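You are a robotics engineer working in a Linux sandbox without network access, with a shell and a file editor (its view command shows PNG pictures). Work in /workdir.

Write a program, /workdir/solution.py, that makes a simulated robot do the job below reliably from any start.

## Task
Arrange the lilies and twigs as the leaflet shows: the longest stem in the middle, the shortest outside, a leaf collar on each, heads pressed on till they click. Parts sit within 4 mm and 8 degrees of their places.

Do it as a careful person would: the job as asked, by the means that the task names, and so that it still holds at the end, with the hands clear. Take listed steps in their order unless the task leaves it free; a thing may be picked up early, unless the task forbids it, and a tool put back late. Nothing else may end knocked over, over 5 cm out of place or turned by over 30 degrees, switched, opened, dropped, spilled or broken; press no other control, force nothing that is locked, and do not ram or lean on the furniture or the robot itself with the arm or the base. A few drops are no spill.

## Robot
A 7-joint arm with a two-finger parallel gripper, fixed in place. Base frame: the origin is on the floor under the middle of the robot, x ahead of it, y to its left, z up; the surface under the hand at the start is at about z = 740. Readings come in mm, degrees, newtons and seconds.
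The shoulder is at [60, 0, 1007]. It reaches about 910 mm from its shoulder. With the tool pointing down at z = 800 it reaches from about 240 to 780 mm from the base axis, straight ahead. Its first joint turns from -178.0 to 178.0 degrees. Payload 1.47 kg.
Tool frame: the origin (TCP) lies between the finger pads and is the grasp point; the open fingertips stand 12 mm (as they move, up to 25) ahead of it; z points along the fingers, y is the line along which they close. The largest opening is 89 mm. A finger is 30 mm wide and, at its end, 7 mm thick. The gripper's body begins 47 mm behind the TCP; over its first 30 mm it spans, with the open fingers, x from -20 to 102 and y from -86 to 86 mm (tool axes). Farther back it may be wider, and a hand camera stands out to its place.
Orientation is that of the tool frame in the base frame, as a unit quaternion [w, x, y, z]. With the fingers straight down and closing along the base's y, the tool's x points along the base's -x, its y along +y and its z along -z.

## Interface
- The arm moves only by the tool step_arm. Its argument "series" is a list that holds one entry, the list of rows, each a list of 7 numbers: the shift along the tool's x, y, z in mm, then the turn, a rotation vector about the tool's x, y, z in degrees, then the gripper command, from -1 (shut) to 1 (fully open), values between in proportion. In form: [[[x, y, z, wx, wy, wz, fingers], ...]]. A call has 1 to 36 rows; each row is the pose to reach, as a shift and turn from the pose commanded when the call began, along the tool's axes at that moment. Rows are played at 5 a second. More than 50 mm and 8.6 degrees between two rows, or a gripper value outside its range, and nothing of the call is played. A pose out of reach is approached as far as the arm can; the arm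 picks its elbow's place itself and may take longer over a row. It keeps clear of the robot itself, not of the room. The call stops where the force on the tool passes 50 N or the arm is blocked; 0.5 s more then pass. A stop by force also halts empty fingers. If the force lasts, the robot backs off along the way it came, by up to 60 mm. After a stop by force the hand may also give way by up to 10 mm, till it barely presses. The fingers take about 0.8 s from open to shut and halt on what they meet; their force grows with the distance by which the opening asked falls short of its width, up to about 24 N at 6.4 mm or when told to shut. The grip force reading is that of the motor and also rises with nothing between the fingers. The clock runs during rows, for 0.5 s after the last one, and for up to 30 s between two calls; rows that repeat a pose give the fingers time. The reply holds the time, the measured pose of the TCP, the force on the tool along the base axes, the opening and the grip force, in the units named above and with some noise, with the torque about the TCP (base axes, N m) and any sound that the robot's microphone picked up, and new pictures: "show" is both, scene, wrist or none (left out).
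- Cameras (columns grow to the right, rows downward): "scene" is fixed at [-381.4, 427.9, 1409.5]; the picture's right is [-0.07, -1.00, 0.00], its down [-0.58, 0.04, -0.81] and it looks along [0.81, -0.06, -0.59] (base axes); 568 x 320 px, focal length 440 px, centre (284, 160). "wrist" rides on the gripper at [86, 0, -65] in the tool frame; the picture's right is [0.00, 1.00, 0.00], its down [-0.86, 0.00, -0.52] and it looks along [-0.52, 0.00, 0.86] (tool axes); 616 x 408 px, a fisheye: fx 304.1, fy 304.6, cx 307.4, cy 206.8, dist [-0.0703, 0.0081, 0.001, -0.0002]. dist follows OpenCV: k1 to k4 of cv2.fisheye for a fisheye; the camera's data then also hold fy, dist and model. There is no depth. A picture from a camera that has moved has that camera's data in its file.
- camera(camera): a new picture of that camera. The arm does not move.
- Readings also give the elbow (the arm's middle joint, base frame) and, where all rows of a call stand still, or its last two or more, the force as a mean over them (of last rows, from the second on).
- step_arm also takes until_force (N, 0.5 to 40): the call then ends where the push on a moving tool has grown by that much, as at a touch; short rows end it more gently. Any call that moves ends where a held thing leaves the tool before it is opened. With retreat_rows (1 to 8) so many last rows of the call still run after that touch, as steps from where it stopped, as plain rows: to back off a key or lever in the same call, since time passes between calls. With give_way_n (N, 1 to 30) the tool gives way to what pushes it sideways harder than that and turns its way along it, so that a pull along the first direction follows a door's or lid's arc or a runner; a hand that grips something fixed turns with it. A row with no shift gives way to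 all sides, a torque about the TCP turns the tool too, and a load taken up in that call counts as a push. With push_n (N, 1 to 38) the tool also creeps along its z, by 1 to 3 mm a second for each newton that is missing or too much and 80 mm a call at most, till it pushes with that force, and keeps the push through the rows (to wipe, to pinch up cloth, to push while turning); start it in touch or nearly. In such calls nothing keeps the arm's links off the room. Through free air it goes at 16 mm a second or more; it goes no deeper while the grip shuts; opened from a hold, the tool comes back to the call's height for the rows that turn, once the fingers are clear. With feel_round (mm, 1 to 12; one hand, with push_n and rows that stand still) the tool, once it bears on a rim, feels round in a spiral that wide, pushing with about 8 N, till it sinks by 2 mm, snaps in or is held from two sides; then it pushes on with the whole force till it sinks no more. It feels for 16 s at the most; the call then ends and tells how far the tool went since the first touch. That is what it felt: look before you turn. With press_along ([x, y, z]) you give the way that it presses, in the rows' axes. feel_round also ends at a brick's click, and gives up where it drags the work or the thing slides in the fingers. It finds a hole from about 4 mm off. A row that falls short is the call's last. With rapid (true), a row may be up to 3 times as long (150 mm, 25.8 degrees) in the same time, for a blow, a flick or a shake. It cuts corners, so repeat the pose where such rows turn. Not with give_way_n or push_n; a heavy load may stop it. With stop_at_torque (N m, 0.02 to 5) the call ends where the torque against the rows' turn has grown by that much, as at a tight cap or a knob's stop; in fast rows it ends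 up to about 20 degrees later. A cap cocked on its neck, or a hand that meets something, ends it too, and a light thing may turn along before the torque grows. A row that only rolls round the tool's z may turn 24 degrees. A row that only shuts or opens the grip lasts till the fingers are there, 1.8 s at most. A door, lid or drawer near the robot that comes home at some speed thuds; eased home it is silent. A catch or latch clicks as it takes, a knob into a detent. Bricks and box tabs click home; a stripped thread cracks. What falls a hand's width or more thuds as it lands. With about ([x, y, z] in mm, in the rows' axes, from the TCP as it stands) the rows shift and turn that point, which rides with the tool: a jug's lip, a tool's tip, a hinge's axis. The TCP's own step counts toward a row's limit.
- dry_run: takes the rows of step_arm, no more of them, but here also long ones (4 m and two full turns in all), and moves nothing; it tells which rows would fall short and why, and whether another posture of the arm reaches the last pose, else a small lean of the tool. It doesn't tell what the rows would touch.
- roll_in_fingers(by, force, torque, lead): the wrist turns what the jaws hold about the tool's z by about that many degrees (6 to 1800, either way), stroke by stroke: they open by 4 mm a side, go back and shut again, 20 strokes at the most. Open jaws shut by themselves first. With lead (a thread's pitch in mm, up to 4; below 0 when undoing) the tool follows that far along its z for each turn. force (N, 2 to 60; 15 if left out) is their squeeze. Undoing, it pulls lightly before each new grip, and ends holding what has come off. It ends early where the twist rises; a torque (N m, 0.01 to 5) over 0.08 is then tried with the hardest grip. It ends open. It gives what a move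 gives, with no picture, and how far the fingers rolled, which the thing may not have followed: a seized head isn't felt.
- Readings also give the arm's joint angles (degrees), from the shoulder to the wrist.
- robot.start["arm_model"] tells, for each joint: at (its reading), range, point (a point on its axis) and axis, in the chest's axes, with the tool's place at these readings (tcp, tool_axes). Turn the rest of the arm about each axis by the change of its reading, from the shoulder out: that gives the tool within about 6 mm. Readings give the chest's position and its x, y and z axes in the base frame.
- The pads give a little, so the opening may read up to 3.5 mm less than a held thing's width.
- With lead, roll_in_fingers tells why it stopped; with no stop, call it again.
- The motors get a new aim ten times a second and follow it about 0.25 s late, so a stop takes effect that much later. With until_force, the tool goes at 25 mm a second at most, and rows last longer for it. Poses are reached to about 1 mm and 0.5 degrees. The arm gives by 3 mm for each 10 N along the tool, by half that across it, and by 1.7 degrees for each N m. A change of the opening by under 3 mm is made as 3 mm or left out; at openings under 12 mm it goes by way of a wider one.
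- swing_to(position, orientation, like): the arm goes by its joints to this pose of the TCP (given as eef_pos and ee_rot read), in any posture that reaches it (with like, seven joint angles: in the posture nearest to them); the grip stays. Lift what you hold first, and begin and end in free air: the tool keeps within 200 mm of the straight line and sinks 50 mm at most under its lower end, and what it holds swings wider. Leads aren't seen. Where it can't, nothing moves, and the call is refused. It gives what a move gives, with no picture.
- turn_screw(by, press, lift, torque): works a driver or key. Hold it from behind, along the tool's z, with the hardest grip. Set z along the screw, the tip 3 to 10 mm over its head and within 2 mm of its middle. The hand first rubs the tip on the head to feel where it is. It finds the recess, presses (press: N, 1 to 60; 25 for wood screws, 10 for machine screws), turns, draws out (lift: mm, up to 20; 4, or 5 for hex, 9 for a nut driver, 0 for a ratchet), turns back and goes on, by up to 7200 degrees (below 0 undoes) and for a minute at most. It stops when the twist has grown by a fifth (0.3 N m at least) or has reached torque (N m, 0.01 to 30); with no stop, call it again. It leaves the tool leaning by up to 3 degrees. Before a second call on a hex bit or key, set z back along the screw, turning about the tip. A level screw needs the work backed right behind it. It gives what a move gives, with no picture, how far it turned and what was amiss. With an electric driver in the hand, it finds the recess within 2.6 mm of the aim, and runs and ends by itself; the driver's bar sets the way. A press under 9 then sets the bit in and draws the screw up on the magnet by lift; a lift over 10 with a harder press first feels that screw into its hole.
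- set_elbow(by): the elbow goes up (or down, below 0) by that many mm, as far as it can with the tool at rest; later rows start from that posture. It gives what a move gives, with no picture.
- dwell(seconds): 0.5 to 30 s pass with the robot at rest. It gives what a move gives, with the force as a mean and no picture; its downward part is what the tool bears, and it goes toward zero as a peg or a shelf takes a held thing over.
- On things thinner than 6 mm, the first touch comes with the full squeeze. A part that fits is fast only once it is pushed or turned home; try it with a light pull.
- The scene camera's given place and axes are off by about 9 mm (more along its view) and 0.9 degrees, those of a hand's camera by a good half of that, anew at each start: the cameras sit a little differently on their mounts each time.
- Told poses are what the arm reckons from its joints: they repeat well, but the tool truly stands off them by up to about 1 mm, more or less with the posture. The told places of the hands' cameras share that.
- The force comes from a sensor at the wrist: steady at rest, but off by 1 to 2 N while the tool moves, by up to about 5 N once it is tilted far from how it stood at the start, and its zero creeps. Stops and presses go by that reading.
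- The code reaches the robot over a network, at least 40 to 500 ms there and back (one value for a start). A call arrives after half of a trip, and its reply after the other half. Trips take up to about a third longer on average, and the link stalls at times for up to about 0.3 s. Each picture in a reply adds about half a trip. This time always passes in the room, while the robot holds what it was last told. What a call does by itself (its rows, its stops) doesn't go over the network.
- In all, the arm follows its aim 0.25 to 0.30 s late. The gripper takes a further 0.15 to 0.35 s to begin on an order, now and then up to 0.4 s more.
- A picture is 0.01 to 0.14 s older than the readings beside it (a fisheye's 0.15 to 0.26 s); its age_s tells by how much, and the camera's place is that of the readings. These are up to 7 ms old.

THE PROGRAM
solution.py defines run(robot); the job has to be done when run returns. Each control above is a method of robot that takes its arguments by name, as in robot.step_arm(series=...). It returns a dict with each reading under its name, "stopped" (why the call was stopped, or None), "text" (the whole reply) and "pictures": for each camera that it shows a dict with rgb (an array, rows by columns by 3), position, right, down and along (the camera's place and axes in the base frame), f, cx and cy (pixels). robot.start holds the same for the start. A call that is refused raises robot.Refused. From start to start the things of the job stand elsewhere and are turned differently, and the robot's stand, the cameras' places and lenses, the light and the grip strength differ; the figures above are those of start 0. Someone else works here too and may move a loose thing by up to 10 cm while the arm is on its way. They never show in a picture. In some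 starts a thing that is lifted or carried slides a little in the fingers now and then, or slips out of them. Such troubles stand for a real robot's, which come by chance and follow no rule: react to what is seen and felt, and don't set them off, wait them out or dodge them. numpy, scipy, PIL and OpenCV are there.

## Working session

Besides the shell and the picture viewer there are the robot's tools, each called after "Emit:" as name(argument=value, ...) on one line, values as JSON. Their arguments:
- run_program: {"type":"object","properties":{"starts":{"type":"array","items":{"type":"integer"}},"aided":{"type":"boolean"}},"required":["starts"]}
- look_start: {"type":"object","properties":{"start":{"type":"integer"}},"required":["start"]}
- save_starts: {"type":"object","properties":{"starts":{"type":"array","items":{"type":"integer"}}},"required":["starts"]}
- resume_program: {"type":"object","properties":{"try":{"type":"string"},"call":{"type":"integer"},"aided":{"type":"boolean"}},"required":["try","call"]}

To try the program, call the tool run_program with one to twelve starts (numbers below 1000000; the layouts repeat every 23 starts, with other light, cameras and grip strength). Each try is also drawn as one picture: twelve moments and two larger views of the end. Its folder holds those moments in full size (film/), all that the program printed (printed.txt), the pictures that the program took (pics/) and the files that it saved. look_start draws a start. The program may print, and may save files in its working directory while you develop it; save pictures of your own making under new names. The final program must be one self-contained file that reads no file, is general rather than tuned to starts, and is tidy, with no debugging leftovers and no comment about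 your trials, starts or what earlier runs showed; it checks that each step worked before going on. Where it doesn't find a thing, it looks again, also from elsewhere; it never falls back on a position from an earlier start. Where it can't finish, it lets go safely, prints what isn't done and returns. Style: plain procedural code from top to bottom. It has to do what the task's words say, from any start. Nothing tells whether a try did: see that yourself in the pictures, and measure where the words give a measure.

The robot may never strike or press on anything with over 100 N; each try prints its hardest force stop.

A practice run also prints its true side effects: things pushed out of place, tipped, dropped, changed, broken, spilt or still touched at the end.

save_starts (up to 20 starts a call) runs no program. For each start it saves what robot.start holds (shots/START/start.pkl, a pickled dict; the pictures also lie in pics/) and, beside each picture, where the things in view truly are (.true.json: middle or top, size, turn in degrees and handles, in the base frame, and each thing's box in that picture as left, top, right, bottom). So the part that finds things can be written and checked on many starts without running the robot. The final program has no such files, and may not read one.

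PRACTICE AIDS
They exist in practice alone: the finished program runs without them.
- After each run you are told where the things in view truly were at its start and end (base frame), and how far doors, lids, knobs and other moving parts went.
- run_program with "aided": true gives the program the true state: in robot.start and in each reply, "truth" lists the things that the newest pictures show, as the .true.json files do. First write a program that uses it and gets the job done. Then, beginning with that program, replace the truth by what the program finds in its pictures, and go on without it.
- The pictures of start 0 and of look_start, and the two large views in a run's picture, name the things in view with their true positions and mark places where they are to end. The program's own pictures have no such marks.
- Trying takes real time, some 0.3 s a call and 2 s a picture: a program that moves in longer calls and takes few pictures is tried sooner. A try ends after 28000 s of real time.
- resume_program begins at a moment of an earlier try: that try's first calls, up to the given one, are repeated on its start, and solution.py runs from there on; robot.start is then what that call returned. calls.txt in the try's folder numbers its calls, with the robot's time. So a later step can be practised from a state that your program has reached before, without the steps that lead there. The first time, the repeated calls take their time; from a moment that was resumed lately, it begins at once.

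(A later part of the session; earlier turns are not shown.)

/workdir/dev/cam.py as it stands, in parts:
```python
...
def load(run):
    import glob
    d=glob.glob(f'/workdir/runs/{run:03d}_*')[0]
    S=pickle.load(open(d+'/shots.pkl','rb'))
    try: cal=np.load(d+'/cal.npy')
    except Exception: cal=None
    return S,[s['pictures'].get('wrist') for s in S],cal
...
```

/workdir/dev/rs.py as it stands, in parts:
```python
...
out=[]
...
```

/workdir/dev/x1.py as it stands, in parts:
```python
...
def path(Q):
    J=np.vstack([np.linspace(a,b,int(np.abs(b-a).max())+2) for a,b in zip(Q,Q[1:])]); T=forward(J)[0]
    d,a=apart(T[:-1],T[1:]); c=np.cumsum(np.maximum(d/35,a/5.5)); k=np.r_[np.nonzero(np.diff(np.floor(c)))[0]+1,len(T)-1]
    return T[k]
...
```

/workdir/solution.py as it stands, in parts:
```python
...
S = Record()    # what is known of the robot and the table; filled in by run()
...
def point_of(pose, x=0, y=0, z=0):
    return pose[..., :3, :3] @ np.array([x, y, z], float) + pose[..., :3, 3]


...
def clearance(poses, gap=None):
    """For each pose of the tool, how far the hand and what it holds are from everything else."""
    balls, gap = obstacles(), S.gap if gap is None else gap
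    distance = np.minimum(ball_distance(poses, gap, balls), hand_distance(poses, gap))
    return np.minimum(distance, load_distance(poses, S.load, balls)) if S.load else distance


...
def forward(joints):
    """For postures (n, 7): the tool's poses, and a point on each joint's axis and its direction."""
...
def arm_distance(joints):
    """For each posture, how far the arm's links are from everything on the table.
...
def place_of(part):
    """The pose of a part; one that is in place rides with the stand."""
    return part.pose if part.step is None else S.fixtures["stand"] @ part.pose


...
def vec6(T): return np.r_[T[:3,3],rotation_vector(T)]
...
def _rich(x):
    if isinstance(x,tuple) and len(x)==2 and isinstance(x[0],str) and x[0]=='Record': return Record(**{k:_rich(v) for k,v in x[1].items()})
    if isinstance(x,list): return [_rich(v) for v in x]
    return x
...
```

```bash
cd /workdir && cat src/p5.py
```

```text
# ---------------------------------------------------------------- moving

def tool_pose():
    w, x, y, z = S.reading["ee_rot"]
    return pose_of(S.reading["eef_pos"], Rotation.from_quat([x, y, z, w]).as_matrix())


def posture():
    return np.array(S.reading["joint angles"], float)


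def note(reply):
    """Takes in the readings of a reply, and notices when the fingers have lost their part."""
    S.reading, S.gap = reply, reply["finger_gap"]
    heard = " ".join(line for line in reply["text"].splitlines() if line.startswith("heard"))
    S.clicked |= "snap" in heard or "click" in heard
    S.alarmed |= "thud" in heard
    log_reply(reply)  #D
    if S.load and (S.gap < 0.7 * S.load.grasp.width - 2.5 or "left" in (reply["stopped"] or "")):
        kind, S.load = S.load.kind, None
        S.last_seen.append((kind, tool_pose()[:3, 3]))
        raise Trouble(f"the {NAMES[kind]} slipped out of the fingers")


def send(steps, **options):
    """Plays these steps, each a pose in the frame of the tool as it stands."""
    rows = np.column_stack([steps[:, :3, 3], rotation_vector(steps),
                            np.full(len(steps), 2 * S.order / FULL_GAP - 1)])
    note(S.robot.step_arm(series=[rows.tolist()], **options))


def play(step, pace=30, rest=0, **options):
    """Moves straight on by this step, pace mm in each row, then rests for some rows."""
    distance, angle = apart(np.eye(4), step)
    count = min(int(max(distance, 5 * angle) / pace) + 1, 36 - rest)
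    send(between(np.eye(4), step, np.minimum(np.arange(1, count + rest + 1) / count, 1)), **options)


def check_arrival(goal):
    if S.reading["stopped"] or apart(tool_pose(), goal)[0] > 8:
        S.alarmed |= "force" in (S.reading["stopped"] or "")
        raise Trouble("the arm did not get where it was sent")


def go(goal, pace=30, rest=1, **options):
    """Goes straight to the goal through free air; gently where that leads close by something."""
    here = tool_pose()
    if apart(here, goal)[0] > 3 and clearance(line(here, goal)).min() < 18:
        options.setdefault("until_force", 10)
    play(inv(here) @ goal, pace, rest, **options)
    check_arrival(goal)


def feel_toward(goal, force, pace=3):
    """Goes gently toward the goal; tells whether it got there without meeting anything."""
    play(inv(tool_pose()) @ goal, pace, until_force=force)
    return not S.reading["stopped"]


def set_fingers(gap):
    S.order = gap
    play(np.eye(4), rest=3)


def follow(poses, joints):
    """The postures that the arm takes up by itself along these poses, or None if it cannot."""
    postures = [joints]
    for pose in poses[::-5][::-1]:
        (after,), (reached,) = solve(pose[None], postures[-1], 8, margin=0)
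        if not reached or np.abs(after - postures[-1]).max() > 35:
            return None
        postures.append(after)
    return np.array(postures)


def keeps_off_base(poses):
    radius = norm(poses[:, :2, 3], axis=1)
    return radius.min() > min(200, radius[0] - 4)


def straight_way(poses, joints, margin):
    """The posture at the end of a way that is free and within reach, or None."""
    free = keeps_off_base(poses) and clearance(poses).min() > margin
    postures = follow(poses, joints) if free else None
    if postures is None:
        return None
    distance = arm_distance(postures)
    return postures[-1] if distance.min() > min(distance[0] - 3, 8) else None


def room_at(poses):
    """The margin to keep on short ways that begin or end at these poses."""
    return np.clip(clearance(np.array(poses)).min() - 1.5, 0.2, 5)


def exits_after(back, slants, pose, joints):
    """Ways out into free air that lead this far back along the tool, then up at these slants."""
    margin, corner, ways = room_at([pose]), pose @ shift(z=-back), []
    first = min(clearance(pose[None])[0] - 1.5, margin)
    start = straight_way(line(pose, corner), joints, first)
    for slant in slants if start is not None else ():
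        here, reached = corner, start
        for rise in (0, 40, 90, 150, 220, 300):
            end, room = pose_of(rise * (UP + slant)) @ corner, margin if back + rise > 50 else first
            reached = straight_way(line(here, end), reached, room)
            if reached is None:
                break
            if (rise or not slant.any()) and clearance(end[None])[0] > 20:
                length = back + rise * (1 + norm(slant))
                ways.append((length, [corner] * bool(back) + [end], reached))
            here = end
    return ways


def exits(pose, joints):
    """Ways from a pose out into free air: their lengths, corners and last postures."""
    angle = bearing(-pose[:3, 3]) + np.arange(0, 360, 45)
    slants = np.vstack([np.zeros(3), 0.7 * vectors(cos(angle), sin(angle), 0)])
    return ([way for back in (0, 50) for way in exits_after(back, slants[:2], pose, joints)]
            or [way for back in (0, 50, 110) for way in exits_after(back, slants, pose, joints)])


def ready_fingers(gap):
    """Sets the empty fingers to this opening, after going where they have room for that."""
    def has_room(pose):
        return min(clearance(pose[None], trial)[0] for trial in np.linspace(S.gap, gap, 5)) > 5

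    if not has_room(tool_pose()):
        ways = [way for way in exits(tool_pose(), posture()) if has_room(way[1][-1])]
        go_by(min(ways, key=lambda way: way[0], default=(0, []))[1])
    before = S.order
    set_fingers(gap)
    if S.gap > gap + 4:
        set_fingers(before)
        raise Trouble("there was something between the fingers")


def swing_is_free(start, end, arm_margin):
    joints = np.linspace(start, end, int(np.abs(end - start).max() / 2.5) + 2)
    for samples in (joints[::6], joints):
        tools = forward(samples)[0]
        if (not keeps_off_base(tools) or clearance(tools).min() < 15
                or arm_distance(samples).min() < arm_margin):
            return False
    return True


def arc_between(start, end):
    """The way of the tool when the joints turn evenly between two postures."""
    return forward(np.linspace(start, end, int(2 * np.abs(end - start).max()) + 2))[0]


def swing(arc):
    """Leads the tool along an arc."""
    distance, angle = apart(arc[:-1], arc[1:])
    rows = np.cumsum(np.maximum(distance / 32, angle / 5.5)).astype(int)
    arc = arc[1:][np.diff(rows, append=-1) != 0]
    for piece in np.array_split(arc, len(arc) // 25 + 1):
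        send(inv(tool_pose()) @ piece)
        check_arrival(piece[-1])


def go_by(corners):
    for pose in corners:
        if apart(tool_pose(), pose)[0] > 2:
            go(pose, rest=0)


def arm_room(joints, way):
    """The least distance of the arm from everything, along a way that begins in this posture."""
    postures = follow(way, joints)
    return -np.inf if postures is None else arm_distance(postures).min()


def will_do(joints, planned, onward):
    """Whether a posture leaves the arm about as much room on the way onward as the planned one."""
    return arm_room(joints, onward) >= min(arm_room(planned, onward) - 4, 12)


def swing_by_joints(end):
    """Turns the joints evenly to this posture, in stages; tells whether the robot would.

    High over the table, a stage that the robot refuses is left out."""
    stages = np.linspace(posture(), end, int(np.abs(end - posture()).max() / 40) + 2)[1:]
    tools = forward(stages)[0]
    log('untwist', posture(), end)  #D
    for stage, tool in zip(stages, tools):
        x, y, z, w = Rotation.from_matrix(tool[:3, :3]).as_quat().tolist()
        try:
            note(S.robot.swing_to(position=tool[:3, 3].tolist(), orientation=[w, x, y, z],
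                                  like=stage.tolist()))
            check_arrival(tool)
        except S.robot.Refused:
            log('  refused', posture(), stage, __import__('sys').exc_info()[1])  #D
            if min(tool_pose()[2, 3], *tools[:, 2, 3]) < S.table + 330:
                break
    return apart(tool_pose(), tools[-1])[0] < 8


def route(goal, joints, onward):
    """Rises as little as is needed, swings over and comes down at the goal, if there is a way.

    Where the arm would not by itself take up a posture fit for the way onward, it is led to one."""
    ways_out, ways_in = exits(tool_pose(), posture()), exits(goal, joints)
    if not ways_out or not ways_in:
        return False
    margin = min(15, arm_distance(np.array([way[2] for way in ways_out])).max() - 3)
    pairs = sorted(product(ways_out, ways_in), key=lambda pair: pair[0][0] + pair[1][0])
    free = (pair for pair in pairs[:150] if swing_is_free(pair[0][2], pair[1][2], margin))
    for (_, out, start), (_, back, end) in islice(free, 1):
        arc, corners = arc_between(start, end), [*back[::-1], goal]
        postures = follow(np.vstack([arc[::4], *map(line, corners, corners[1:])]), start)
        go_by(out)
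        if (postures is not None and (np.abs(postures[:, [0, 2]]) < [104, 80]).all()
                and arm_distance(postures).min() >= min(margin, 5)
                and np.diff(strain(np.array([joints, postures[-1]]))) < 18
                and will_do(postures[-1], joints, onward)):
            swing(arc)
        elif not swing_by_joints(end):
            return False
        go_by(corners[1:])
        return True
    return False


def travel(goal, joints, then=None):
    """Brings the tool to the goal in about this posture, clear of all that is known, and so that
    it can then go straight on to another pose; if need be by way of a pose high over the table."""
    here, onward = tool_pose(), line(goal, goal if then is None else then)
    distance, angle = apart(here, goal)
    if distance < 150 and angle < 45:
        there, margin = distance + angle < 2, room_at([here, goal])
        end = posture() if there else straight_way(line(here, goal), posture(), margin)
        if end is not None and will_do(end, joints, onward):
            return None if there else go(goal, rest=0)
    if route(goal, joints, onward):
        return None
    hubs = np.array([[joints[0], -14, joints[2], 87, 0, 106, joints[6]],
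                     [bearing(goal[:3, 3]), -14, 0, 87, 0, 106, 0],
                     [bearing(here[:3, 3]), -14, 0, 87, 0, 106, 0]])
    hubs[:, [0, 2]] = np.clip(hubs[:, [0, 2]], [-75, -30], [75, 30])
    for hub, pose in zip(hubs, forward(hubs)[0]) if exits(goal, joints) else ():
        log('hub', hub)  #D
        if route(pose, hub, pose[None]) and route(goal, joints, onward):
            return None
    S.setbacks += [goal, goal]
    raise Trouble("there is no free way to the next place")


def setback_cost(poses):
    """The cost of these poses of the tool for having led to trouble since the last success."""
    return sum(30 * ((distance < 40) & (angle < 25))
               for distance, angle in (apart(failed, poses) for failed in S.setbacks))


def check_arm_room(goal):
    if arm_room(posture(), line(tool_pose(), goal)) < -2:
        raise Trouble("the arm has no room to go on")


def back_away():
    """Draws the hand back from whatever it is near."""
    here = tool_pose()
    ends = [here @ shift(z=-45), shift(z=45) @ here, shift(z=30) @ here @ shift(z=-30)]
    room = [clearance(line(here, end)[1:]).clip(None, 8).mean() for end in ends]
    feel_toward(ends[np.argmax(room)], 10, 5)


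# ---------------------------------------------------------------- looking

def picture_at(pose):
    go(pose, rest=2, show="wrist")
    return S.reading["pictures"]["wrist"]


def look(pose):
    view = hand_view(picture_at(pose), S.gap)
    log_view(view)  #D
    return view


def look_twice(pose, base=32):
    """Two views from round a pose, well apart across the line of sight if there is room."""
    margin, sight, views = room_at([pose]), (pose @ S.camera)[:3, 2], []
    for x, y, back, rise in ((0, 1, 0, 0), (0, -1, 0, 0), (0, 1, 0, 1), (0, -1, 0, 1), (0, 1, 1, 0),
                             (0, -1, 1, 0), (0, 0, 0, 0), (-1, 0, 1, 0), (1, 0, 0, 0), (0, 0, 2, 0),
                             (0, 1, 0, 2), (0, -1, 0, 2), (0, 0, 0, 2), (0, 0, 0, 3), (0, 0, 3, 0)):
        trial = shift(z=30 * rise) @ pose @ shift(base * x, base * y, -30 * back)
        if views and norm(np.cross(trial[:3, 3] - views[0].tool[:3, 3], sight)) < 0.8 * base:
            continue
        ways = [line(tool_pose(), trial), np.vstack([line(tool_pose(), pose), line(pose, trial)])]
        for k, way in enumerate(ways):
            if straight_way(np.vstack([way, line(trial, pose)]), posture(), margin) is not None:
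                if k:
                    go(pose, rest=0)
                views.append(look(trial))
                break
        if len(views) == 2:
            return views
    return (views or [look(pose)]) + [look(pose)]


def facing(point, heading, tilt, distance):
    """The tool's poses from which the camera has the point in the middle of its picture."""
    sight = S.camera[:3, 3] + np.multiply.outer(distance, S.camera[:3, 2])
    return pose_of(point) @ hand_axes(heading, tilt) @ pose_of(-sight)


def visit(poses, costs):
    """Travels to the best of these poses that is free and within reach; None if there is none."""
    free = np.nonzero((clearance(poses) > 25) & (reach_left(poses) > 0)
                      & (norm(poses[:, :2, 3], axis=1) > 240))[0]
    free = free[np.argsort(costs[free])[:40]]
    if not len(free):
        return None
    joints, effort = best_postures(poses[free, None])
    for k in np.argsort(effort + costs[free])[:2]:
        if np.isfinite(effort[k]):
            try:
                travel(poses[free[k]], joints[k])
                return poses[free[k]]
            except Trouble:
                if S.reading["stopped"]:
                    raise
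    return None


def without_load(views):
    """The views with the part in the fingers marked as unknown."""
    if not S.load:
        return views
    pieces = pieces_of(S.load.kind, S.load.in_hand)
    return [blank_out(view, [apply(view.tool, piece) for piece, _ in pieces]) for view in views]


def look_around(point, distance, headings=(0,), tilt=20):
    """Pairs of views of a place, from about this far and from about these sides."""
    swerve, lean, farther = combinations([0, -25, 25, -50, 50], [0, -18, 18, 36], [0, 60, 130, 220])
    views = []
    for heading in headings:
        poses = facing(point, bearing(point) + heading + swerve, tilt + lean, distance + farther)
        pose = visit(poses, 0.4 * np.abs(swerve) + 0.6 * np.abs(lean) + 0.3 * farther)
        if pose is not None:
            views += look_twice(pose, distance / 5)
    return without_load(views)


def ring_pictures(offset):
    """Pictures looking down from two arcs over the table."""
    pictures = []
    for radius, pitch, inset, order in ((400, 34, 20, 1), (640, 24, 130, -1)):
        angles = np.arange(-120, 121, 5.0)
        angles = angles[depth_in(S.outline, radius * vectors(cos(angles), sin(angles), 0)) > inset]
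        if not len(angles):
            continue
        angles = np.linspace(angles[0], angles[-1], int(np.ceil(np.ptp(angles) / pitch)) + 1)
        for angle in angles[::order] + offset * pitch:
            tilt = np.array([31, 20, 8, 42, 20])
            axes = hand_axes(angle, tilt) @ shift(*-S.camera[:3, 3])
            eyes = turn(z=angle) @ shift(radius - np.array([0, 0, 0, 0, 60]), 0, S.table + 450)
            pose = visit(pose_of(eyes[:, :3, 3]) @ axes, np.abs(tilt - 31.0) + [0, 0, 0, 0, 30])
            if pose is not None:
                pictures.append(picture_at(pose))
    return pictures


def survey_views(pictures):
    """Views of these pictures, with the camera's tint and the table's outline judged from them."""
    S.cast = colour_cast(pictures)
    views = [hand_view(picture, S.gap) for picture in pictures]
    S.outline = find_table(views)
    return views


def find_fixtures(views):
    for name in FOOTPRINTS:
        pose = find_fixture(name, views, (500, 0), 800)
        if pose is not None:
            S.fixtures[name] = pose


def first_survey():
    """Learns the hand's camera, the table, the fixtures and the parts."""
    top = shift(z=max(0, S.table + 390 - tool_pose()[2, 3])) @ tool_pose()
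    pictures = [picture_at(top @ turn(z=angle)) for angle in (0, 45, -45)]
    survey_views(pictures)
    for offset in (0, 0.4, -0.3):
        pictures += ring_pictures(offset)
        S.mount = calibrate(pictures)
        find_fixtures(survey_views(pictures))
        if len(S.fixtures) == len(FOOTPRINTS):
            break
    else:
        unseen = " and the ".join(set(FOOTPRINTS) - set(S.fixtures))
        raise Trouble(f"the {unseen} cannot be found")
    centre = S.fixtures["stand"][:3, 3]
    for heading, tilt in ((-70, 10), (0, 15), (70, 10)):
        swerve, distance = combinations([0, -20, 20], [390, 450, 520])
        pose = visit(facing(centre, bearing(centre) + heading + swerve, tilt, distance),
                     np.abs(swerve) + 0.2 * distance)
        if pose is not None:
            pictures.append(picture_at(pose))
    S.mount = calibrate(pictures)
    views = survey_views(pictures)
    find_fixtures(views)
    find_parts(views, np.array([450, 0, 0]), 950)
    S.floor = S.table
    standing = [part.pose for part in S.parts
                if part.score > 0.5 and shape_at(part.kind, part.pose) is not SHAPES[part.kind]]
    S.holes = inv(S.fixtures["rack"]) @ np.reshape(standing, (-1, 4, 4))
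    log_world()  #D


def shows(views, point):
    """The views that have the point near, in the picture and not behind a fixture."""
    return [view for view in best_views(views, point, len(views))
            if norm(eye_of(view)[:3, 3] - point) < 520
            and solid_distance(np.linspace(point + 10 * UP, eye_of(view)[:3, 3], 40)).min() > 0]


def is_gone(part, views):
    """Whether the views show plainly that the part is not where it was."""
    pose = place_of(part)
    shape = shape_at(part.kind, pose)
    views = shows(views, middle_of(part))[:4]
    if len(views) < 2 or max(match(shape, pose, [view])[0] for view in views) > 0.3:
        return False
    views = without(views, all_but(part))
    return match(shape, pose, views)[1] > 0.45 and refit(part.kind, pose, views, 2, 4)[1] < 0.27


def check_fixtures(views):
    """Finds again any fixture that the views show to have been moved."""
    for name in ("stand", "rack", "board"):
        before = S.fixtures[name]
        near = shows(views, point_of(before, z=HEIGHTS[name]))
        score, seen = match(SHAPES[name], before, near)
        if seen < 0.4 or score > 0.22:
            continue
        log('fixture doubt', name, score, seen)  #D
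        around = look_around(before[:3, 3], 430, (0, 50))
        needed = max(0.2, match(SHAPES[name], before, around)[0] + 0.1)
        after = find_fixture(name, around, before[:3, 3], 150, needed)
        if after is not None and apart(before, after)[0] > 4:
            carry([part for part in S.parts if part.step is None
                   and over_fixture(name, middle_of(part)[None])[0]], after @ inv(before))
            S.fixtures[name] = after
            raise Trouble(f"the {name} has been moved")


def review(views, centre, radius=170):
    """Brings what is known of the loose parts round a place up to date."""
    for part in [part for part in S.parts if part.step is None]:
        distance = norm((middle_of(part) - centre)[:2])
        if distance < radius and is_gone(part, views):
            log('gone', part.kind, middle_of(part))  #D
            lose(part)
    if any(map(missing, NAMES)):
        find_parts(views, centre, radius + 40)


def search_last_seen():
    """Looks for the parts that were lost, round the places where that happened."""
    while S.last_seen:
        kind, (x, y, _) = S.last_seen.pop()
        point = np.array([x, y, S.table + 20])
        for distance, headings, radius in ((330, (0,), 200), (420, (-55, 55), 330)):
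            if missing(kind):
                review(look_around(point, distance, headings), point, radius)


def search_table(kind):
    """Looks all over the table for a part of this kind."""
    offset = np.random.default_rng(int(S.reading["t"])).uniform(-0.4, 0.4)
    views = [hand_view(picture, S.gap) for picture in ring_pictures(offset)]
    review(views, np.array([450, 0, 0]), 950)
    if not loose_parts(kind):
        raise Trouble(f"no {NAMES[kind]} is to be seen")
```

```bash
cd /workdir && ls runs/036_start182 | head -20; sed -n 484,494p runs/036_start182/calls.txt | cut -c1-260; grep -n "" runs/036_start182/replies.txt | sed -n 1,5p | cut -c1-400
```

```text
calls.txt
film
film.png
fits.pkl
log.txt
pics
printed.txt
replies.txt
solution.py
states.pkl
world.pkl
484 1359.6 s step_arm
485 1364.4 s step_arm
486 1366.2 s swing_to
487 1367.7 s swing_to
488 1369.3 s swing_to
489 1370.8 s swing_to
490 1372.3 s step_arm
491 1373.8 s step_arm
492 1376.0 s swing_to
493 1377.6 s swing_to
494 1379.2 s swing_to
1:0 0.0 [409.2, 258.2, 1074.3] [0.0, 0.0, 0.0] 88.7 0.2 [  36.   -9.    0.  109.    0.   80. -144.] None []
2:1 1.4 [409.1, 257.8, 1129.9] [-0.1, -0.1, 0.1] 88.7 0.0 [  36.   -7.    0.   98.    0.   89. -144.] None []
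3:2 4.2 [409.0, 259.0, 1130.3] [0.1, 0.1, 0.3] 88.7 0.1 [ 33.  -7.   3.  98.   0.  89. -99.] None []
4:3 8.7 [409.7, 257.5, 1130.2] [0.1, -0.2, 0.2] 88.7 0.0 [ 109.  -18.  -60.   98.  -16.   91. -175.] None []
5:4 11.2 [400.5, 210.2, 1128.8] [0.1, -0.1, 0.2] 88.7 0.1 [  93.  -25.  -49.  105.  -14.   90. -138.] None []
```

```bash
cd /workdir && cat src/p3.py && cat dev/hook.py | head -120
```

```text
# ---------------------------------------------------------------- the hand and what is in its way

FULL_GAP = 88.8
CAMERA_BOXES = 3


def fingertip(gap):
    """How far the fingertips stand ahead of the TCP at this opening."""
    return np.interp(gap, [0, 20, 40, 56, 70, 80, 88.8], [24.4, 24.1, 22.5, 20.3, 17.3, 14.3, 11])


def hand_boxes(gap):
    """The low and high corners of boxes that fill the hand; the camera's boxes come last."""
    tip, side = fingertip(gap), gap / 2
    finger = [(-15, side, tip - 15, 15, side + 6.5, tip),
              (-15, side, tip - 37, 15, side + 11.5, tip - 15),
              (-15, side + 2, tip - 52, 15, side + 20, tip - 36),
              (-16, 8, -47, 16, min(side + 34, 70), tip - 48),
              (-16, 8, -80, 16, min(side + 48, 86), -40)]
    boxes = finger + [(x0, -y1, z0, x1, -y0, z1) for x0, y0, z0, x1, y1, z1 in finger]
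    boxes += [(-21, -50, -75, 21, 50, -47), (-26, -51, -172, 26, 49, -70),
              (-38, -30, -150, 38, 30, -95), (-55, -17, -118, -20, 17, -80),
              (76, -13, -88, 103, 13, -58), (55, -10, -112, 98, 10, -80),
              (26, -8, -128, 68, 8, -98)]
    boxes = np.array(boxes, np.float32)
    return boxes[:, :3], boxes[:, 3:]


def box_points(low, high):
    """The corners of a box and the middles of its edges and faces."""
    return vectors(*combinations(*np.linspace(low, high, 3).T))


def moved_balls(pose, balls, grow=0.0):
    return np.column_stack([apply(pose, balls[:, :3]), balls[:, 3] + grow])


@cache
def fixture_balls(name):
    """Spheres along a fixture's upper edges and in its pegs or sockets."""
    x0, y0, x1, y1 = FOOTPRINTS[name]
    top = HEIGHTS[name] - 2
    corners = vectors([x0, x1, x1, x0, x0], [y0, y0, y1, y1, y0], top)
    if name == "leaflet":
        corners = vectors([x0, x0, x1, x1], [0, 0.6 * top, 0.6 * top, 0], [0, top, top, 0])
    edges = np.vstack([np.linspace(a, b, int(norm(b - a) / 10))
                       for a, b in zip(corners, corners[1:])])
    balls = [np.column_stack([edges, np.full(len(edges), 2)])]
    if name == "board":
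        balls.append(np.column_stack([PEGS, np.full(len(PEGS), 4.5)]))
    if name == "stand":
        balls += [moved_balls(socket, balls_along([(8, 8.5), (21, 8.5)])) for socket in SOCKETS]
    return np.vstack(balls)


def obstacles(target=None):
    """Spheres for all that stands on the table, with a margin round all but the target."""
    balls = [moved_balls(pose, fixture_balls(name)) for name, pose in S.fixtures.items()]
    balls += [moved_balls(place_of(part), SHAPES[part.kind].balls, 1.5)
              for part in S.parts if part is not target]
    return np.vstack([np.zeros((0, 4))] + balls)


def solid_distance(points):
    """About how far the points are from the table, the fixtures' bodies and the walls."""
    distance = np.minimum(points[..., 2] - S.floor, depth_in(S.outline, points, walls_only=True))
    for name, pose in S.fixtures.items():
        x, y, z = np.moveaxis(apply(inv(pose).astype(points.dtype), points), -1, 0)
        x0, y0, x1, y1 = FOOTPRINTS[name]
        front = (0.6 * z - y) / 1.17 - 5 if name == "leaflet" else y0 - y
        beside = np.maximum(np.maximum(x0 - x, x - x1), np.maximum(front, y - y1)) - 1.5
        distance = np.minimum(distance, np.maximum(beside, z - HEIGHTS[name]))
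    return distance


def ball_distance(poses, gap, balls):
    """For each pose of the tool, how far the hand is from the nearest of the spheres."""
    centres = apply(poses, [[30, 0, -62]])[:, 0]
    balls = balls[cKDTree(centres).query(balls[:, :3])[0] < 200]
    local = apply(inv(poses).astype(np.float32), balls[:, :3].astype(np.float32))
    low, high = hand_boxes(gap)
    pose, ball = np.nonzero((np.abs(local - [30, 0, -62]) < [125, 135, 140]).all(-1))
    outside = np.abs(local[pose, ball][:, None] - (low + high) / 2) - (high - low) / 2
    distance = np.full(len(poses), 45.0)
    np.minimum.at(distance, pose, norm(np.maximum(outside, 0), axis=-1).min(1) - balls[ball, 3])
    return distance


def spheres_distance(centres, radii, balls):
    """For each set of spheres (m, n, 3), how far it is from the solids and from other spheres."""
    distance = solid_distance(centres) - radii
    if len(balls):
        reach, nearest = cKDTree(balls[:, :3]).query(centres)
        distance = np.minimum(distance, reach - balls[nearest, 3] - radii)
    return distance.min(-1)


def hand_distance(poses, gap):
    """For each pose of the tool, how far the hand is from the solids."""
    points = np.vstack([box_points(*box) for box in zip(*hand_boxes(gap))]).astype(np.float32)
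    return solid_distance(apply(poses.astype(np.float32), points)).min(-1)


def load_distance(poses, load, balls):
    """For each pose of the tool, how far the part in it is from everything else."""
    held = moved_balls(load.in_hand, SHAPES[load.kind].balls)
    return spheres_distance(apply(poses, held[:, :3]), held[:, 3], balls)


def clearance(poses, gap=None):
    """For each pose of the tool, how far the hand and what it holds are from everything else."""
    balls, gap = obstacles(), S.gap if gap is None else gap
    distance = np.minimum(ball_distance(poses, gap, balls), hand_distance(poses, gap))
    return np.minimum(distance, load_distance(poses, S.load, balls)) if S.load else distance


def line(a, b, pitch=8):
    """Poses close together on the straight way from a to b."""
    distance, angle = apart(a, b)
    return between(a, b, np.linspace(0, 1, int((distance + 3 * angle) / pitch) + 2))


# ---------------------------------------------------------------- the arm's postures

def arm_model(start):
    model = start["arm_model"]
    chest = pose_of(start["chest position"], np.transpose(start["chest axes"]))
    axes = unit(np.array(model["axis"]) @ chest[:3, :3].T)
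    tool = chest @ pose_of(model["tcp"], np.transpose(model["tool_axes"]))
    tool[:3, :3] = Rotation.from_matrix(tool[:3, :3]).as_matrix()
    return Record(at=np.array(model["at"]), limits=np.transpose(model["range"]), axes=axes,
                  points=apply(chest, model["point"]), tool=tool,
                  crosses=np.cross(np.eye(3), axes[:, None]))


def forward(joints):
    """For postures (n, 7): the tool's poses, and a point on each joint's axis and its direction."""
    angles, crosses = (joints - S.arm.at)[..., None, None], S.arm.crosses
    spins = np.eye(3) + sin(angles) * crosses + (1 - cos(angles)) * (crosses @ crosses)
    spin, offset, points, axes = np.eye(3)[None], np.zeros((len(joints), 3)), [], []
    for k, point in enumerate(S.arm.points):
        points.append(spin @ point + offset)
        spin = spin @ spins[:, k]
        axes.append(spin @ S.arm.axes[k])
        offset = points[-1] - spin @ point
    return pose_of(offset, spin) @ S.arm.tool, np.stack(points, 1), np.stack(axes, 1)


def reach_left(poses):
    """How much farther from the shoulder the wrist could go, at these poses of the tool."""
    shoulder, elbow, wrist = S.arm.points[[1, 3, 5]]
    x, y, z = apply(inv(poses), [shoulder])[:, 0].T
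    wx, wy, wz = apply(inv(S.arm.tool), [wrist])[0]
    span = norm(elbow - shoulder) + norm(wrist - elbow)
    return span - 3 - np.hypot(np.hypot(x, y) - np.hypot(wx, wy), z - wz)


def solve(poses, joints, rounds, margin=7):
    """The postures near the given ones that reach the poses, and whether each does."""
    low, high = S.arm.limits + [[margin], [-margin]]
    joints = np.broadcast_to(joints, (len(poses), 7))
    for _ in range(rounds):
        tools, points, axes = forward(joints)
        error = np.hstack([poses[:, :3, 3] - tools[:, :3, 3], 200 * np.radians(
            rotation_vector(poses[:, :3, :3] @ tools[:, :3, :3].transpose(0, 2, 1)))])
        effect = np.concatenate([np.cross(axes, tools[:, None, :3, 3] - points), 200 * axes], 2)
        for _ in range(2):
            change = (effect @ np.linalg.solve(effect.transpose(0, 2, 1) @ effect + 100 * np.eye(6),
                                               error[..., None]))[..., 0]
            stuck = ((joints <= low) & (change < 0)) | ((joints >= high) & (change > 0))
            effect = effect * ~stuck[..., None]
        change = np.degrees(change)
        change *= np.minimum(1, 25 / (np.abs(change).max(1, keepdims=True) + 1e-9))
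        joints = np.clip(joints + change, low, high)
    return joints, norm(error, axis=1) < 0.5


def arm_distance(joints):
    """For each posture, how far the arm's links are from everything on the table.

    The forearm ends in a plate that holds the wrist from one side."""
    tools, points, axes = forward(joints)
    flange, back, plate = points[:, 6], tools[:, :3, 2], points[:, 5] - 45 * axes[:, 5]
    links = [(flange - 25 * back, flange - 97 * back, 3), (flange - 97 * back, points[:, 5], 3),
             (points[:, 5], points[:, 3], 9), (plate, plate - 120 * axes[:, 4], 4)]
    centres = np.concatenate([np.linspace(*link, axis=1) for link in links], 1)
    return spheres_distance(centres, np.repeat([46, 52, 55, 50], [3, 3, 9, 4]), obstacles())


def strain(joints):
    """How awkward postures are: twisted, stretched, folded back or near a joint's limit."""
    margin = np.minimum(joints - S.arm.limits[0], S.arm.limits[1] - joints)
    easy = np.clip(joints, [-97, -38, -180, 50, -110, -15, -180],
                   [97, 180, 180, 135, 110, 180, 180])
    return (np.abs(joints) @ [0, 0, 0.2, 0, 0.1, 0, 0.03] + 2.5 * np.maximum(0, 28 - margin).sum(1)
            + np.abs(joints - easy) @ [1, 2, 0, 1.5, 1, 1.5, 0])


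def best_postures(stops):
    """For each series of poses (m, k, 4, 4): a posture at its first pose from which the others are
    reached in turn, and its cost; the cost is infinite where there is none."""
    twist, wrist = combinations([0, -45, 45], np.arange(4))
    seeds = np.zeros((len(stops), len(twist), 7)) + [0, 10, 0, 85, 0, 0, 0]
    seeds[..., 0] = bearing(stops[:, :1, :3, 3].reshape(-1, 1, 3) - S.arm.points[0]) - 0.5 * twist
    seeds[..., 2] = twist
    seeds[..., 4:6] = np.array([(0, 75), (80, 70), (-80, 70), (0, -10)])[wrist]
    seeds, stops = seeds.reshape(-1, 7), np.repeat(stops, len(twist), 0)
    seeds[:, 6] = bearing((inv(forward(seeds)[0]) @ stops[:, 0])[:, :3, 0])
    first, reached = solve(stops[:, 0], seeds, 25)
    cost, joints = np.where(reached, 0.0, np.inf), first.copy()
    for k in range(stops.shape[1]):
        live = np.isfinite(cost)
        if live.any():
            after, reached = solve(stops[live, k], joints[live], 8)
            room = arm_distance(after)
            fine = reached & (np.abs(after - joints[live]).max(1) < 45) & (room > 3)
            effort = strain(after) + np.maximum(0, 25 - room)
            cost[live] = np.maximum(cost[live], np.where(fine, effort, np.inf))
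            joints[live] = after
    best = cost.reshape(-1, len(twist)).argmin(1) + np.arange(0, len(cost), len(twist))
    return first[best], cost[best]


# dev hook
import pickle as _pk, time as _tm
np.set_printoptions(precision=1, suppress=True, linewidth=200)
S.calls = -1; S.pics = -1; S.t0 = _tm.time()
def vec6(T): return np.r_[T[:3,3],rotation_vector(T)]
def log(*a):
    with open('log.txt','a') as f: print(*a,file=f)
def log_reply(r):
    S.calls += 1; S.pics += 'wrist' in (r.get('pictures') or {})
    h=[l for l in r['text'].splitlines() if l.startswith('heard')]
    with open('replies.txt','a') as f: print(S.calls,r['t'],r['eef_pos'],r['force'],r['finger_gap'],r.get('grasp_force'),np.round(r['joint angles']),r.get('stopped'),h,file=f)
    if r.get('stopped') and 'force on the tool changed' not in r['stopped'] or h: log('  call',S.calls,r.get('stopped'),h)
    if r.get('truth'): S.truth=r['truth']
def log_view(v):
    v.number=S.pics; v.gap=S.gap
def _true(kind,pose):
    T=getattr(S,'truth',None)
    if not T or kind not in NAMES: return ''
    c={'twig':106.5,'collar':15.3,'white':31.5,'yellow':31.5}.get(kind) or STEM_LENGTH[kind]/2
    p=point_of(pose,z=c); T=[t for t in T if kind in t['name']]
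    if not T: return ''
    t=min(T,key=lambda t:norm(p-t['centre']))
    return 'ERR %s tilt %.0f/%s yaw %.0f/%s'%(p-t['centre'],np.degrees(np.arccos(min(1,pose[2,2]))),t['tilt'],bearing(pose[:3,0]),t['yaw'])
def log_fit(tag,kind,before,after,score,views):
    world=tool_pose()@after if tag=='load' else after
    d=inv(before)@after
    if tag=='load': d=inv(S.load.grasp.pivot)@d@S.load.grasp.pivot
    log('  fit',tag,kind,'#%d p%d'%(S.calls,S.pics),'d',vec6(d),'score',' '.join('%.2f'%x for x in np.ravel(score)),_true(kind,world))
    with open('fits.pkl','ab') as f: _pk.dump(dict(tag=tag,kind=kind,call=S.calls,before=before,after=after,score=score,views=[(v.number,v.gap) for v in views],tool=tool_pose(),
        cast=S.cast,mount=S.mount,camera=S.camera,pivot=S.load.grasp.pivot if S.load else None,in_hand=S.load.in_hand if S.load else None,truth=getattr(S,'truth',None),
        parts=[(p.kind,place_of(p),p.step) for p in S.parts],fixtures=dict(S.fixtures)),f)
def log_world():
    log('world call',S.calls,'t',S.reading['t'],'mount',np.round(vec6(S.mount),2).tolist(),'table',S.table,{k:missing(k) for k in NAMES if missing(k)},'stand',vec6(S.fixtures['stand']))
    _pk.dump((S.fixtures,[vars(p) for p in S.parts],S.outline,S.cast,S.mount,S.camera),open('world.pkl','wb'))
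def log_grasps(*a): pass

def _plain(x):
    if isinstance(x,Record): return ('Record',{k:_plain(v) for k,v in vars(x).items()})
    if isinstance(x,list): return [_plain(v) for v in x]
    return x
def _rich(x):
    if isinstance(x,tuple) and len(x)==2 and isinstance(x[0],str) and x[0]=='Record': return Record(**{k:_rich(v) for k,v in x[1].items()})
    if isinstance(x,list): return [_rich(v) for v in x]
    return x
def log_step(step):
    log('=== step', step, STEPS[step:step+1], 'call', S.calls, 't %.0f real %.0f'%(S.reading['t'],_tm.time()-S.t0))
    st={k:_plain(v) for k,v in vars(S).items() if k not in ('robot','reading','truth','t0')}
    st['reading']={k:v for k,v in S.reading.items() if k in ('ee_rot','eef_pos','joint angles','finger_gap','t','stopped','force')}
    with open('states.pkl','ab') as f: _pk.dump(st,f)
DEFAULTS={'offsets':dict(FIRST_OFFSETS),'alarmed':False,'setbacks':[]}
```

```bash
cd /workdir && sed -n 483,497p runs/036_start182/replies.txt | cut -c1-260; sed -n 690,700p runs/036_start182/replies.txt | cut -c1-260; ls runs/036_start182/film
```

```text
482 1354.1 [99.9, 581.0, 952.1] [0.7, 0.1, -0.1] 68.0 0.0 [ 91.  53.  30.  62. -72. 118. -56.] None []
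483 1355.9 [84.9, 520.3, 959.3] [0.6, 0.4, 0.3] 67.7 0.1 [ 87.  41.  34.  81. -65. 117. -47.] None []
484 1359.6 [84.8, 520.4, 959.2] [0.5, 0.4, 0.3] 24.5 0.0 [ 87.  42.  34.  81. -65. 117. -47.] None []
485 1364.4 [51.1, 313.6, 1259.1] [0.6, 0.8, 0.5] 24.5 0.1 [ 41.  18. 103.  87. -65. 152. -60.] None []
486 1366.2 [177.6, 369.6, 1148.5] [0.6, 0.1, 0.0] 24.5 0.1 [ 46.  26.  67.  76. -49. 142. -31.] None []
487 1367.7 [298.4, 374.5, 1043.4] [0.6, 0.1, -0.5] 24.5 0.1 [ 50.  36.  32.  64. -33. 132.  -1.] None []
488 1369.3 [425.2, 345.2, 980.4] [-1.3, -0.1, 0.9] 24.5 0.2 [ 53.  46.  -1.  52. -18. 123.  28.] None []
489 1370.8 [546.6, 308.9, 990.0] [0.5, -0.1, -0.3] 24.5 0.1 [ 56.  55. -34.  39.  -3. 113.  58.] None []
490 1372.3 [544.7, 314.1, 986.5] [0.9, 0.1, 1.8] 24.5 0.0 [ 57.  54. -34.  42.  -3. 111.  60.] stopped in row 1: the force on the tool changed by as much as was asked; the commanded pose now lies on the row's line, as far along as the tool got []
491 1373.8 [544.1, 319.8, 994.6] [0.9, -0.2, -0.6] 24.5 0.0 [ 51.  64. -33.  19.  -2. 123.  58.] None []
492 1376.0 [519.0, 355.7, 1056.7] [0.6, 0.5, -0.3] 24.5 0.0 [ 58.  37. -20.  54. -13. 102.  64.] None []
493 1377.6 [407.7, 409.6, 1085.8] [0.6, -0.1, -0.3] 24.5 0.0 [ 66.  10.  -7.  89. -24.  82.  71.] None []
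494 1379.2 [235.9, 425.5, 1088.2] [0.6, 0.4, 0.1] 24.5 0.1 [ 75. -17.   6. 124. -34.  61.  77.] None []
495 1380.9 [256.3, 362.8, 1087.6] [0.9, 0.4, 0.1] 24.5 0.0 [ 75. -29.   1. 134. -34.  60.  72.] None []
496 1383.1 [217.4, 489.4, 1089.0] [0.6, 0.4, 0.0] 24.5 0.1 [ 75.  -5.  10. 111. -35.  64.  81.] None []
689 1922.2 [723.1, 170.3, 822.1] [0.7, -0.1, -0.1] 47.9 0.1 [  2.  45.  19.  81. -29.  47. -96.] None []
690 1924.6 [723.4, 170.2, 816.0] [0.7, 0.1, 0.0] 47.9 0.0 [  3.  46.  19.  80. -29.  48. -95.] None []
691 1927.9 [732.0, 167.5, 781.0] [0.8, -0.1, 0.1] 47.9 0.1 [  4.  51.  18.  78. -30.  46. -95.] None []
692 1930.0 [731.9, 168.1, 781.7] [1.2, -0.2, 0.8] 35.7 26.7 [  4.  51.  17.  78. -30.  46. -94.] None []
693 1933.2 [731.7, 167.6, 836.6] [0.8, -0.3, 0.0] 35.7 27.1 [  3.  46.  19.  77. -28.  51. -96.] None []
694 1939.7 [639.9, -28.8, 864.7] [0.6, -0.6, 0.0] 35.7 26.6 [ 15.  46. -12.  70. -18.  86.  11.] None []
695 1942.3 [625.4, -51.1, 822.6] [0.7, -0.6, -0.3] 35.7 26.5 [ 14.  45. -12.  79. -19.  78.  12.] None []
696 1943.8 [625.0, -33.9, 813.9] [0.9, -0.4, -0.3] 0.0 15.5 [ 15.  46. -12.  79. -18.  78.  13.] stopped in row 2: the held thing left the tool; the commanded pose is now the measured one []
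697 1946.5 [638.3, -12.4, 851.7] [0.6, -0.4, -0.4] 0.0 16.1 [ 16.  47. -11.  71. -17.  85.  12.] None ['heard: thud']
698 1952.1 [382.3, 427.1, 1087.7] [0.9, 0.6, 0.4] 0.0 15.8 [ 56.  -4.   7. 111. -34.  58.  74.] None []
699 1953.8 [388.0, 361.5, 1088.0] [0.7, 0.1, 0.3] 0.0 15.7 [ 54. -15.   4. 122. -33.  55.  68.] None []
00_0s.png
01_61s.png
02_168s.png
03_268s.png
04_417s.png
05_644s.png
06_982s.png
07_1212s.png
08_1494s.png
09_1844s.png
10_2392s.png
11_2928s.png
```

View /workdir/runs/036_start182/film.png

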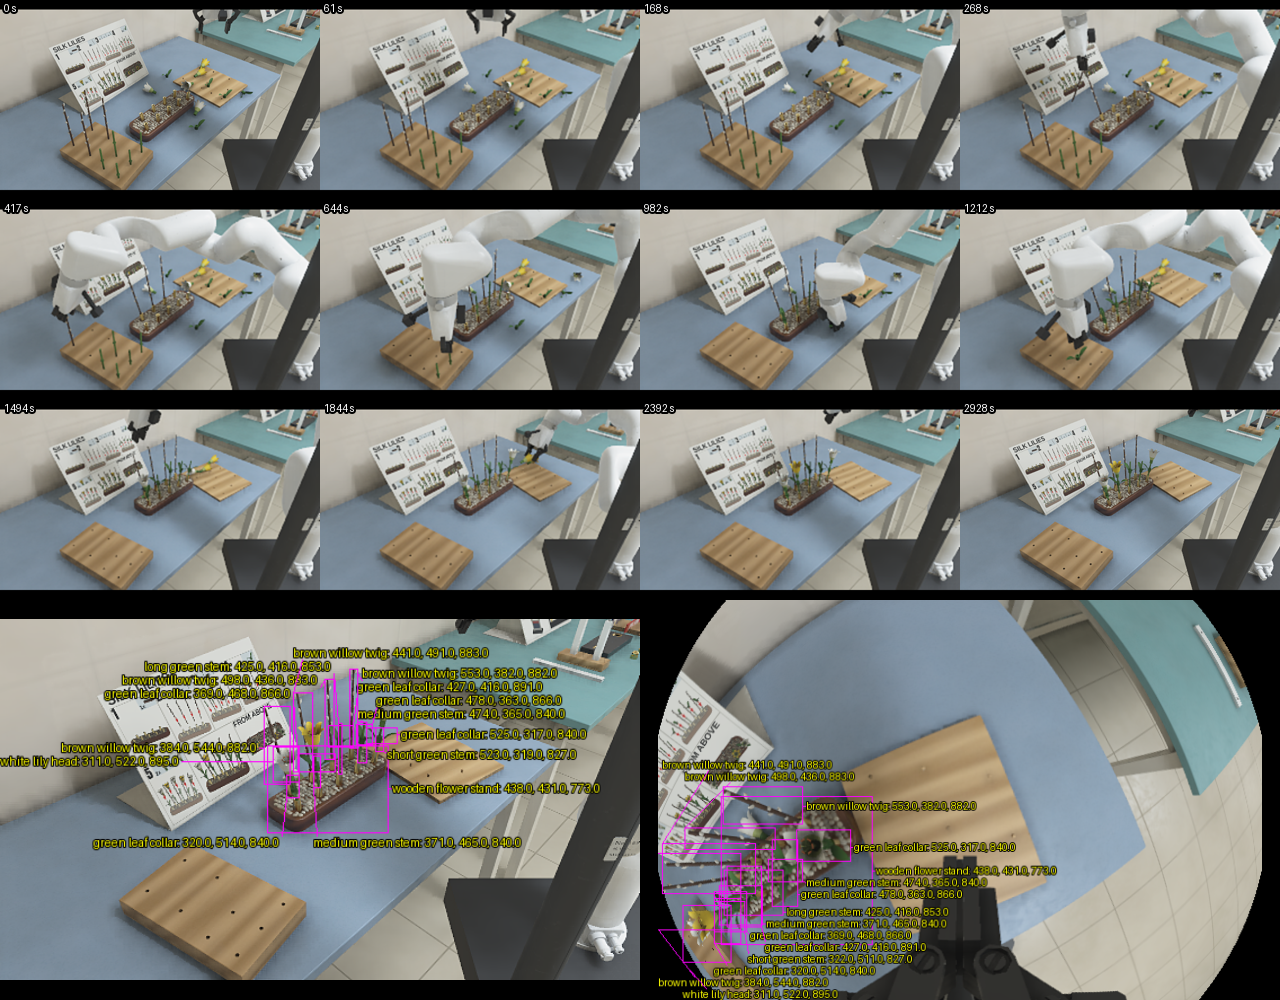

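```bash
cd /workdir && cat dev/rs.py; cat > dev/t38.py <<'EOF'
import sys,pickle,numpy as np
sys.path.insert(0,'/workdir')
src=open('/workdir/solution.py').read()
exec(compile(src,'solution','exec'))
def log(*a): pass
def states(run):
    f=open(run+'/states.pkl','rb'); out=[]
    while True:
        try: out.append(pickle.load(f))
        except EOFError: return out
st=[s for s in states('runs/036_start182') if s['calls']==483][0]
for k,v in st.items(): setattr(S,k,_rich(v))
S.gap=24.5
print(vec6(S.fixtures['stand']))
a=np.array([40.7,17.8,103.4,87.2,-64.7,152.4,-59.7]); b=np.array([57.2,55.,-36.1,40.5,-2.1,112.4,57.8])
J=np.linspace(a,b,21); T=forward(J)[0]
c=clearance(T); ad=arm_distance(J)
for t,x,y in zip(T,c,ad): print(t[:3,3],t[:3,2]*10,'%.0f %.0f'%(x,y))
for p in S.parts:
    if p.kind=='twig': print(point_of(place_of(p),z=213))
EOF
python dev/t38.py
```

```text
# rs.py run start call [python code to patch the state] -> dev/_resume.py
import sys,pickle,base64,glob
d=sorted(glob.glob(f'/workdir/runs/{int(sys.argv[1]):03d}_start{sys.argv[2]}'))[0]; call=int(sys.argv[3])
out=[]
with open(d+'/states.pkl','rb') as f:
    while True:
        try: out.append(pickle.load(f))
        except EOFError: break
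st=[s for s in out if s['calls']==call][0]
open('/workdir/dev/_resume.py','w').write('''
def run(robot):
    import base64
    st=_pk.loads(base64.b64decode(%r))
    for k,v in st.items(): setattr(S,k,_rich(v))
    for k,v in DEFAULTS.items():
        if not hasattr(S,k): setattr(S,k,v)
    S.robot=robot; S.calls-=1; S.pics=-1; note(robot.start)
    %s
    try: work()
    except Trouble as t: print('Giving up',t)
    let_go_safely(); report()
'''%(base64.b64encode(pickle.dumps(st)),sys.argv[4] if len(sys.argv)>4 else ''))
[290.6 441.8 740.    0.    0.  -42.2]
[  50.7  313.4 1259.2] [ 8.8 -2.4 -4.2] 45 91
[  77.   329.6 1238.5] [ 8.2 -3.3 -4.7] 45 131
[ 102.8  343.1 1216.6] [ 7.5 -4.2 -5.2] 45 173
[ 128.2  354.1 1194.2] [ 6.6 -5.  -5.5] 45 216
[ 153.1  362.7 1171.3] [ 5.8 -5.7 -5.8] 45 261
[ 177.7  369.2 1148.5] [ 4.8 -6.3 -6. ] 45 270
[ 201.9  373.7 1125.9] [ 3.9 -6.8 -6.2] 45 233
[ 225.9  376.3 1103.8] [ 2.9 -7.2 -6.3] 45 200
[ 249.9  377.3 1082.6] [ 2.  -7.4 -6.4] 45 174
[ 274.   376.6 1062.4] [ 1.1 -7.5 -6.5] 45 146
[ 298.3  374.5 1043.5] [ 0.4 -7.6 -6.5] 38 125
[ 323.   370.9 1026.3] [-0.3 -7.5 -6.6] 13 113
[ 347.9  366.1 1010.9] [-0.9 -7.3 -6.7] 23 99
[373.3 360.  997.8] [-1.4 -7.2 -6.9] 22 91
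[398.9 353.1 987.2] [-1.7 -6.9 -7. ] 16 93
[424.6 345.3 979.4] [-1.8 -6.7 -7.2] -5 93
[450.2 337.2 974.6] [-1.8 -6.5 -7.4] 0 94
[475.5 329.1 973.2] [-1.7 -6.3 -7.6] 29 102
[500.2 321.3 975.2] [-1.4 -6.2 -7.7] 45 114
[523.9 314.5 980.7] [-0.9 -6.1 -7.9] 45 128
[546.2 309.2 989.7] [-0.4 -6.1 -8. ] 45 144
[232.2 574.8 986.3]
[293.1 519.7 988.1]
[363.6 459.2 988.1]
[429.1 397.1 986.2]
```

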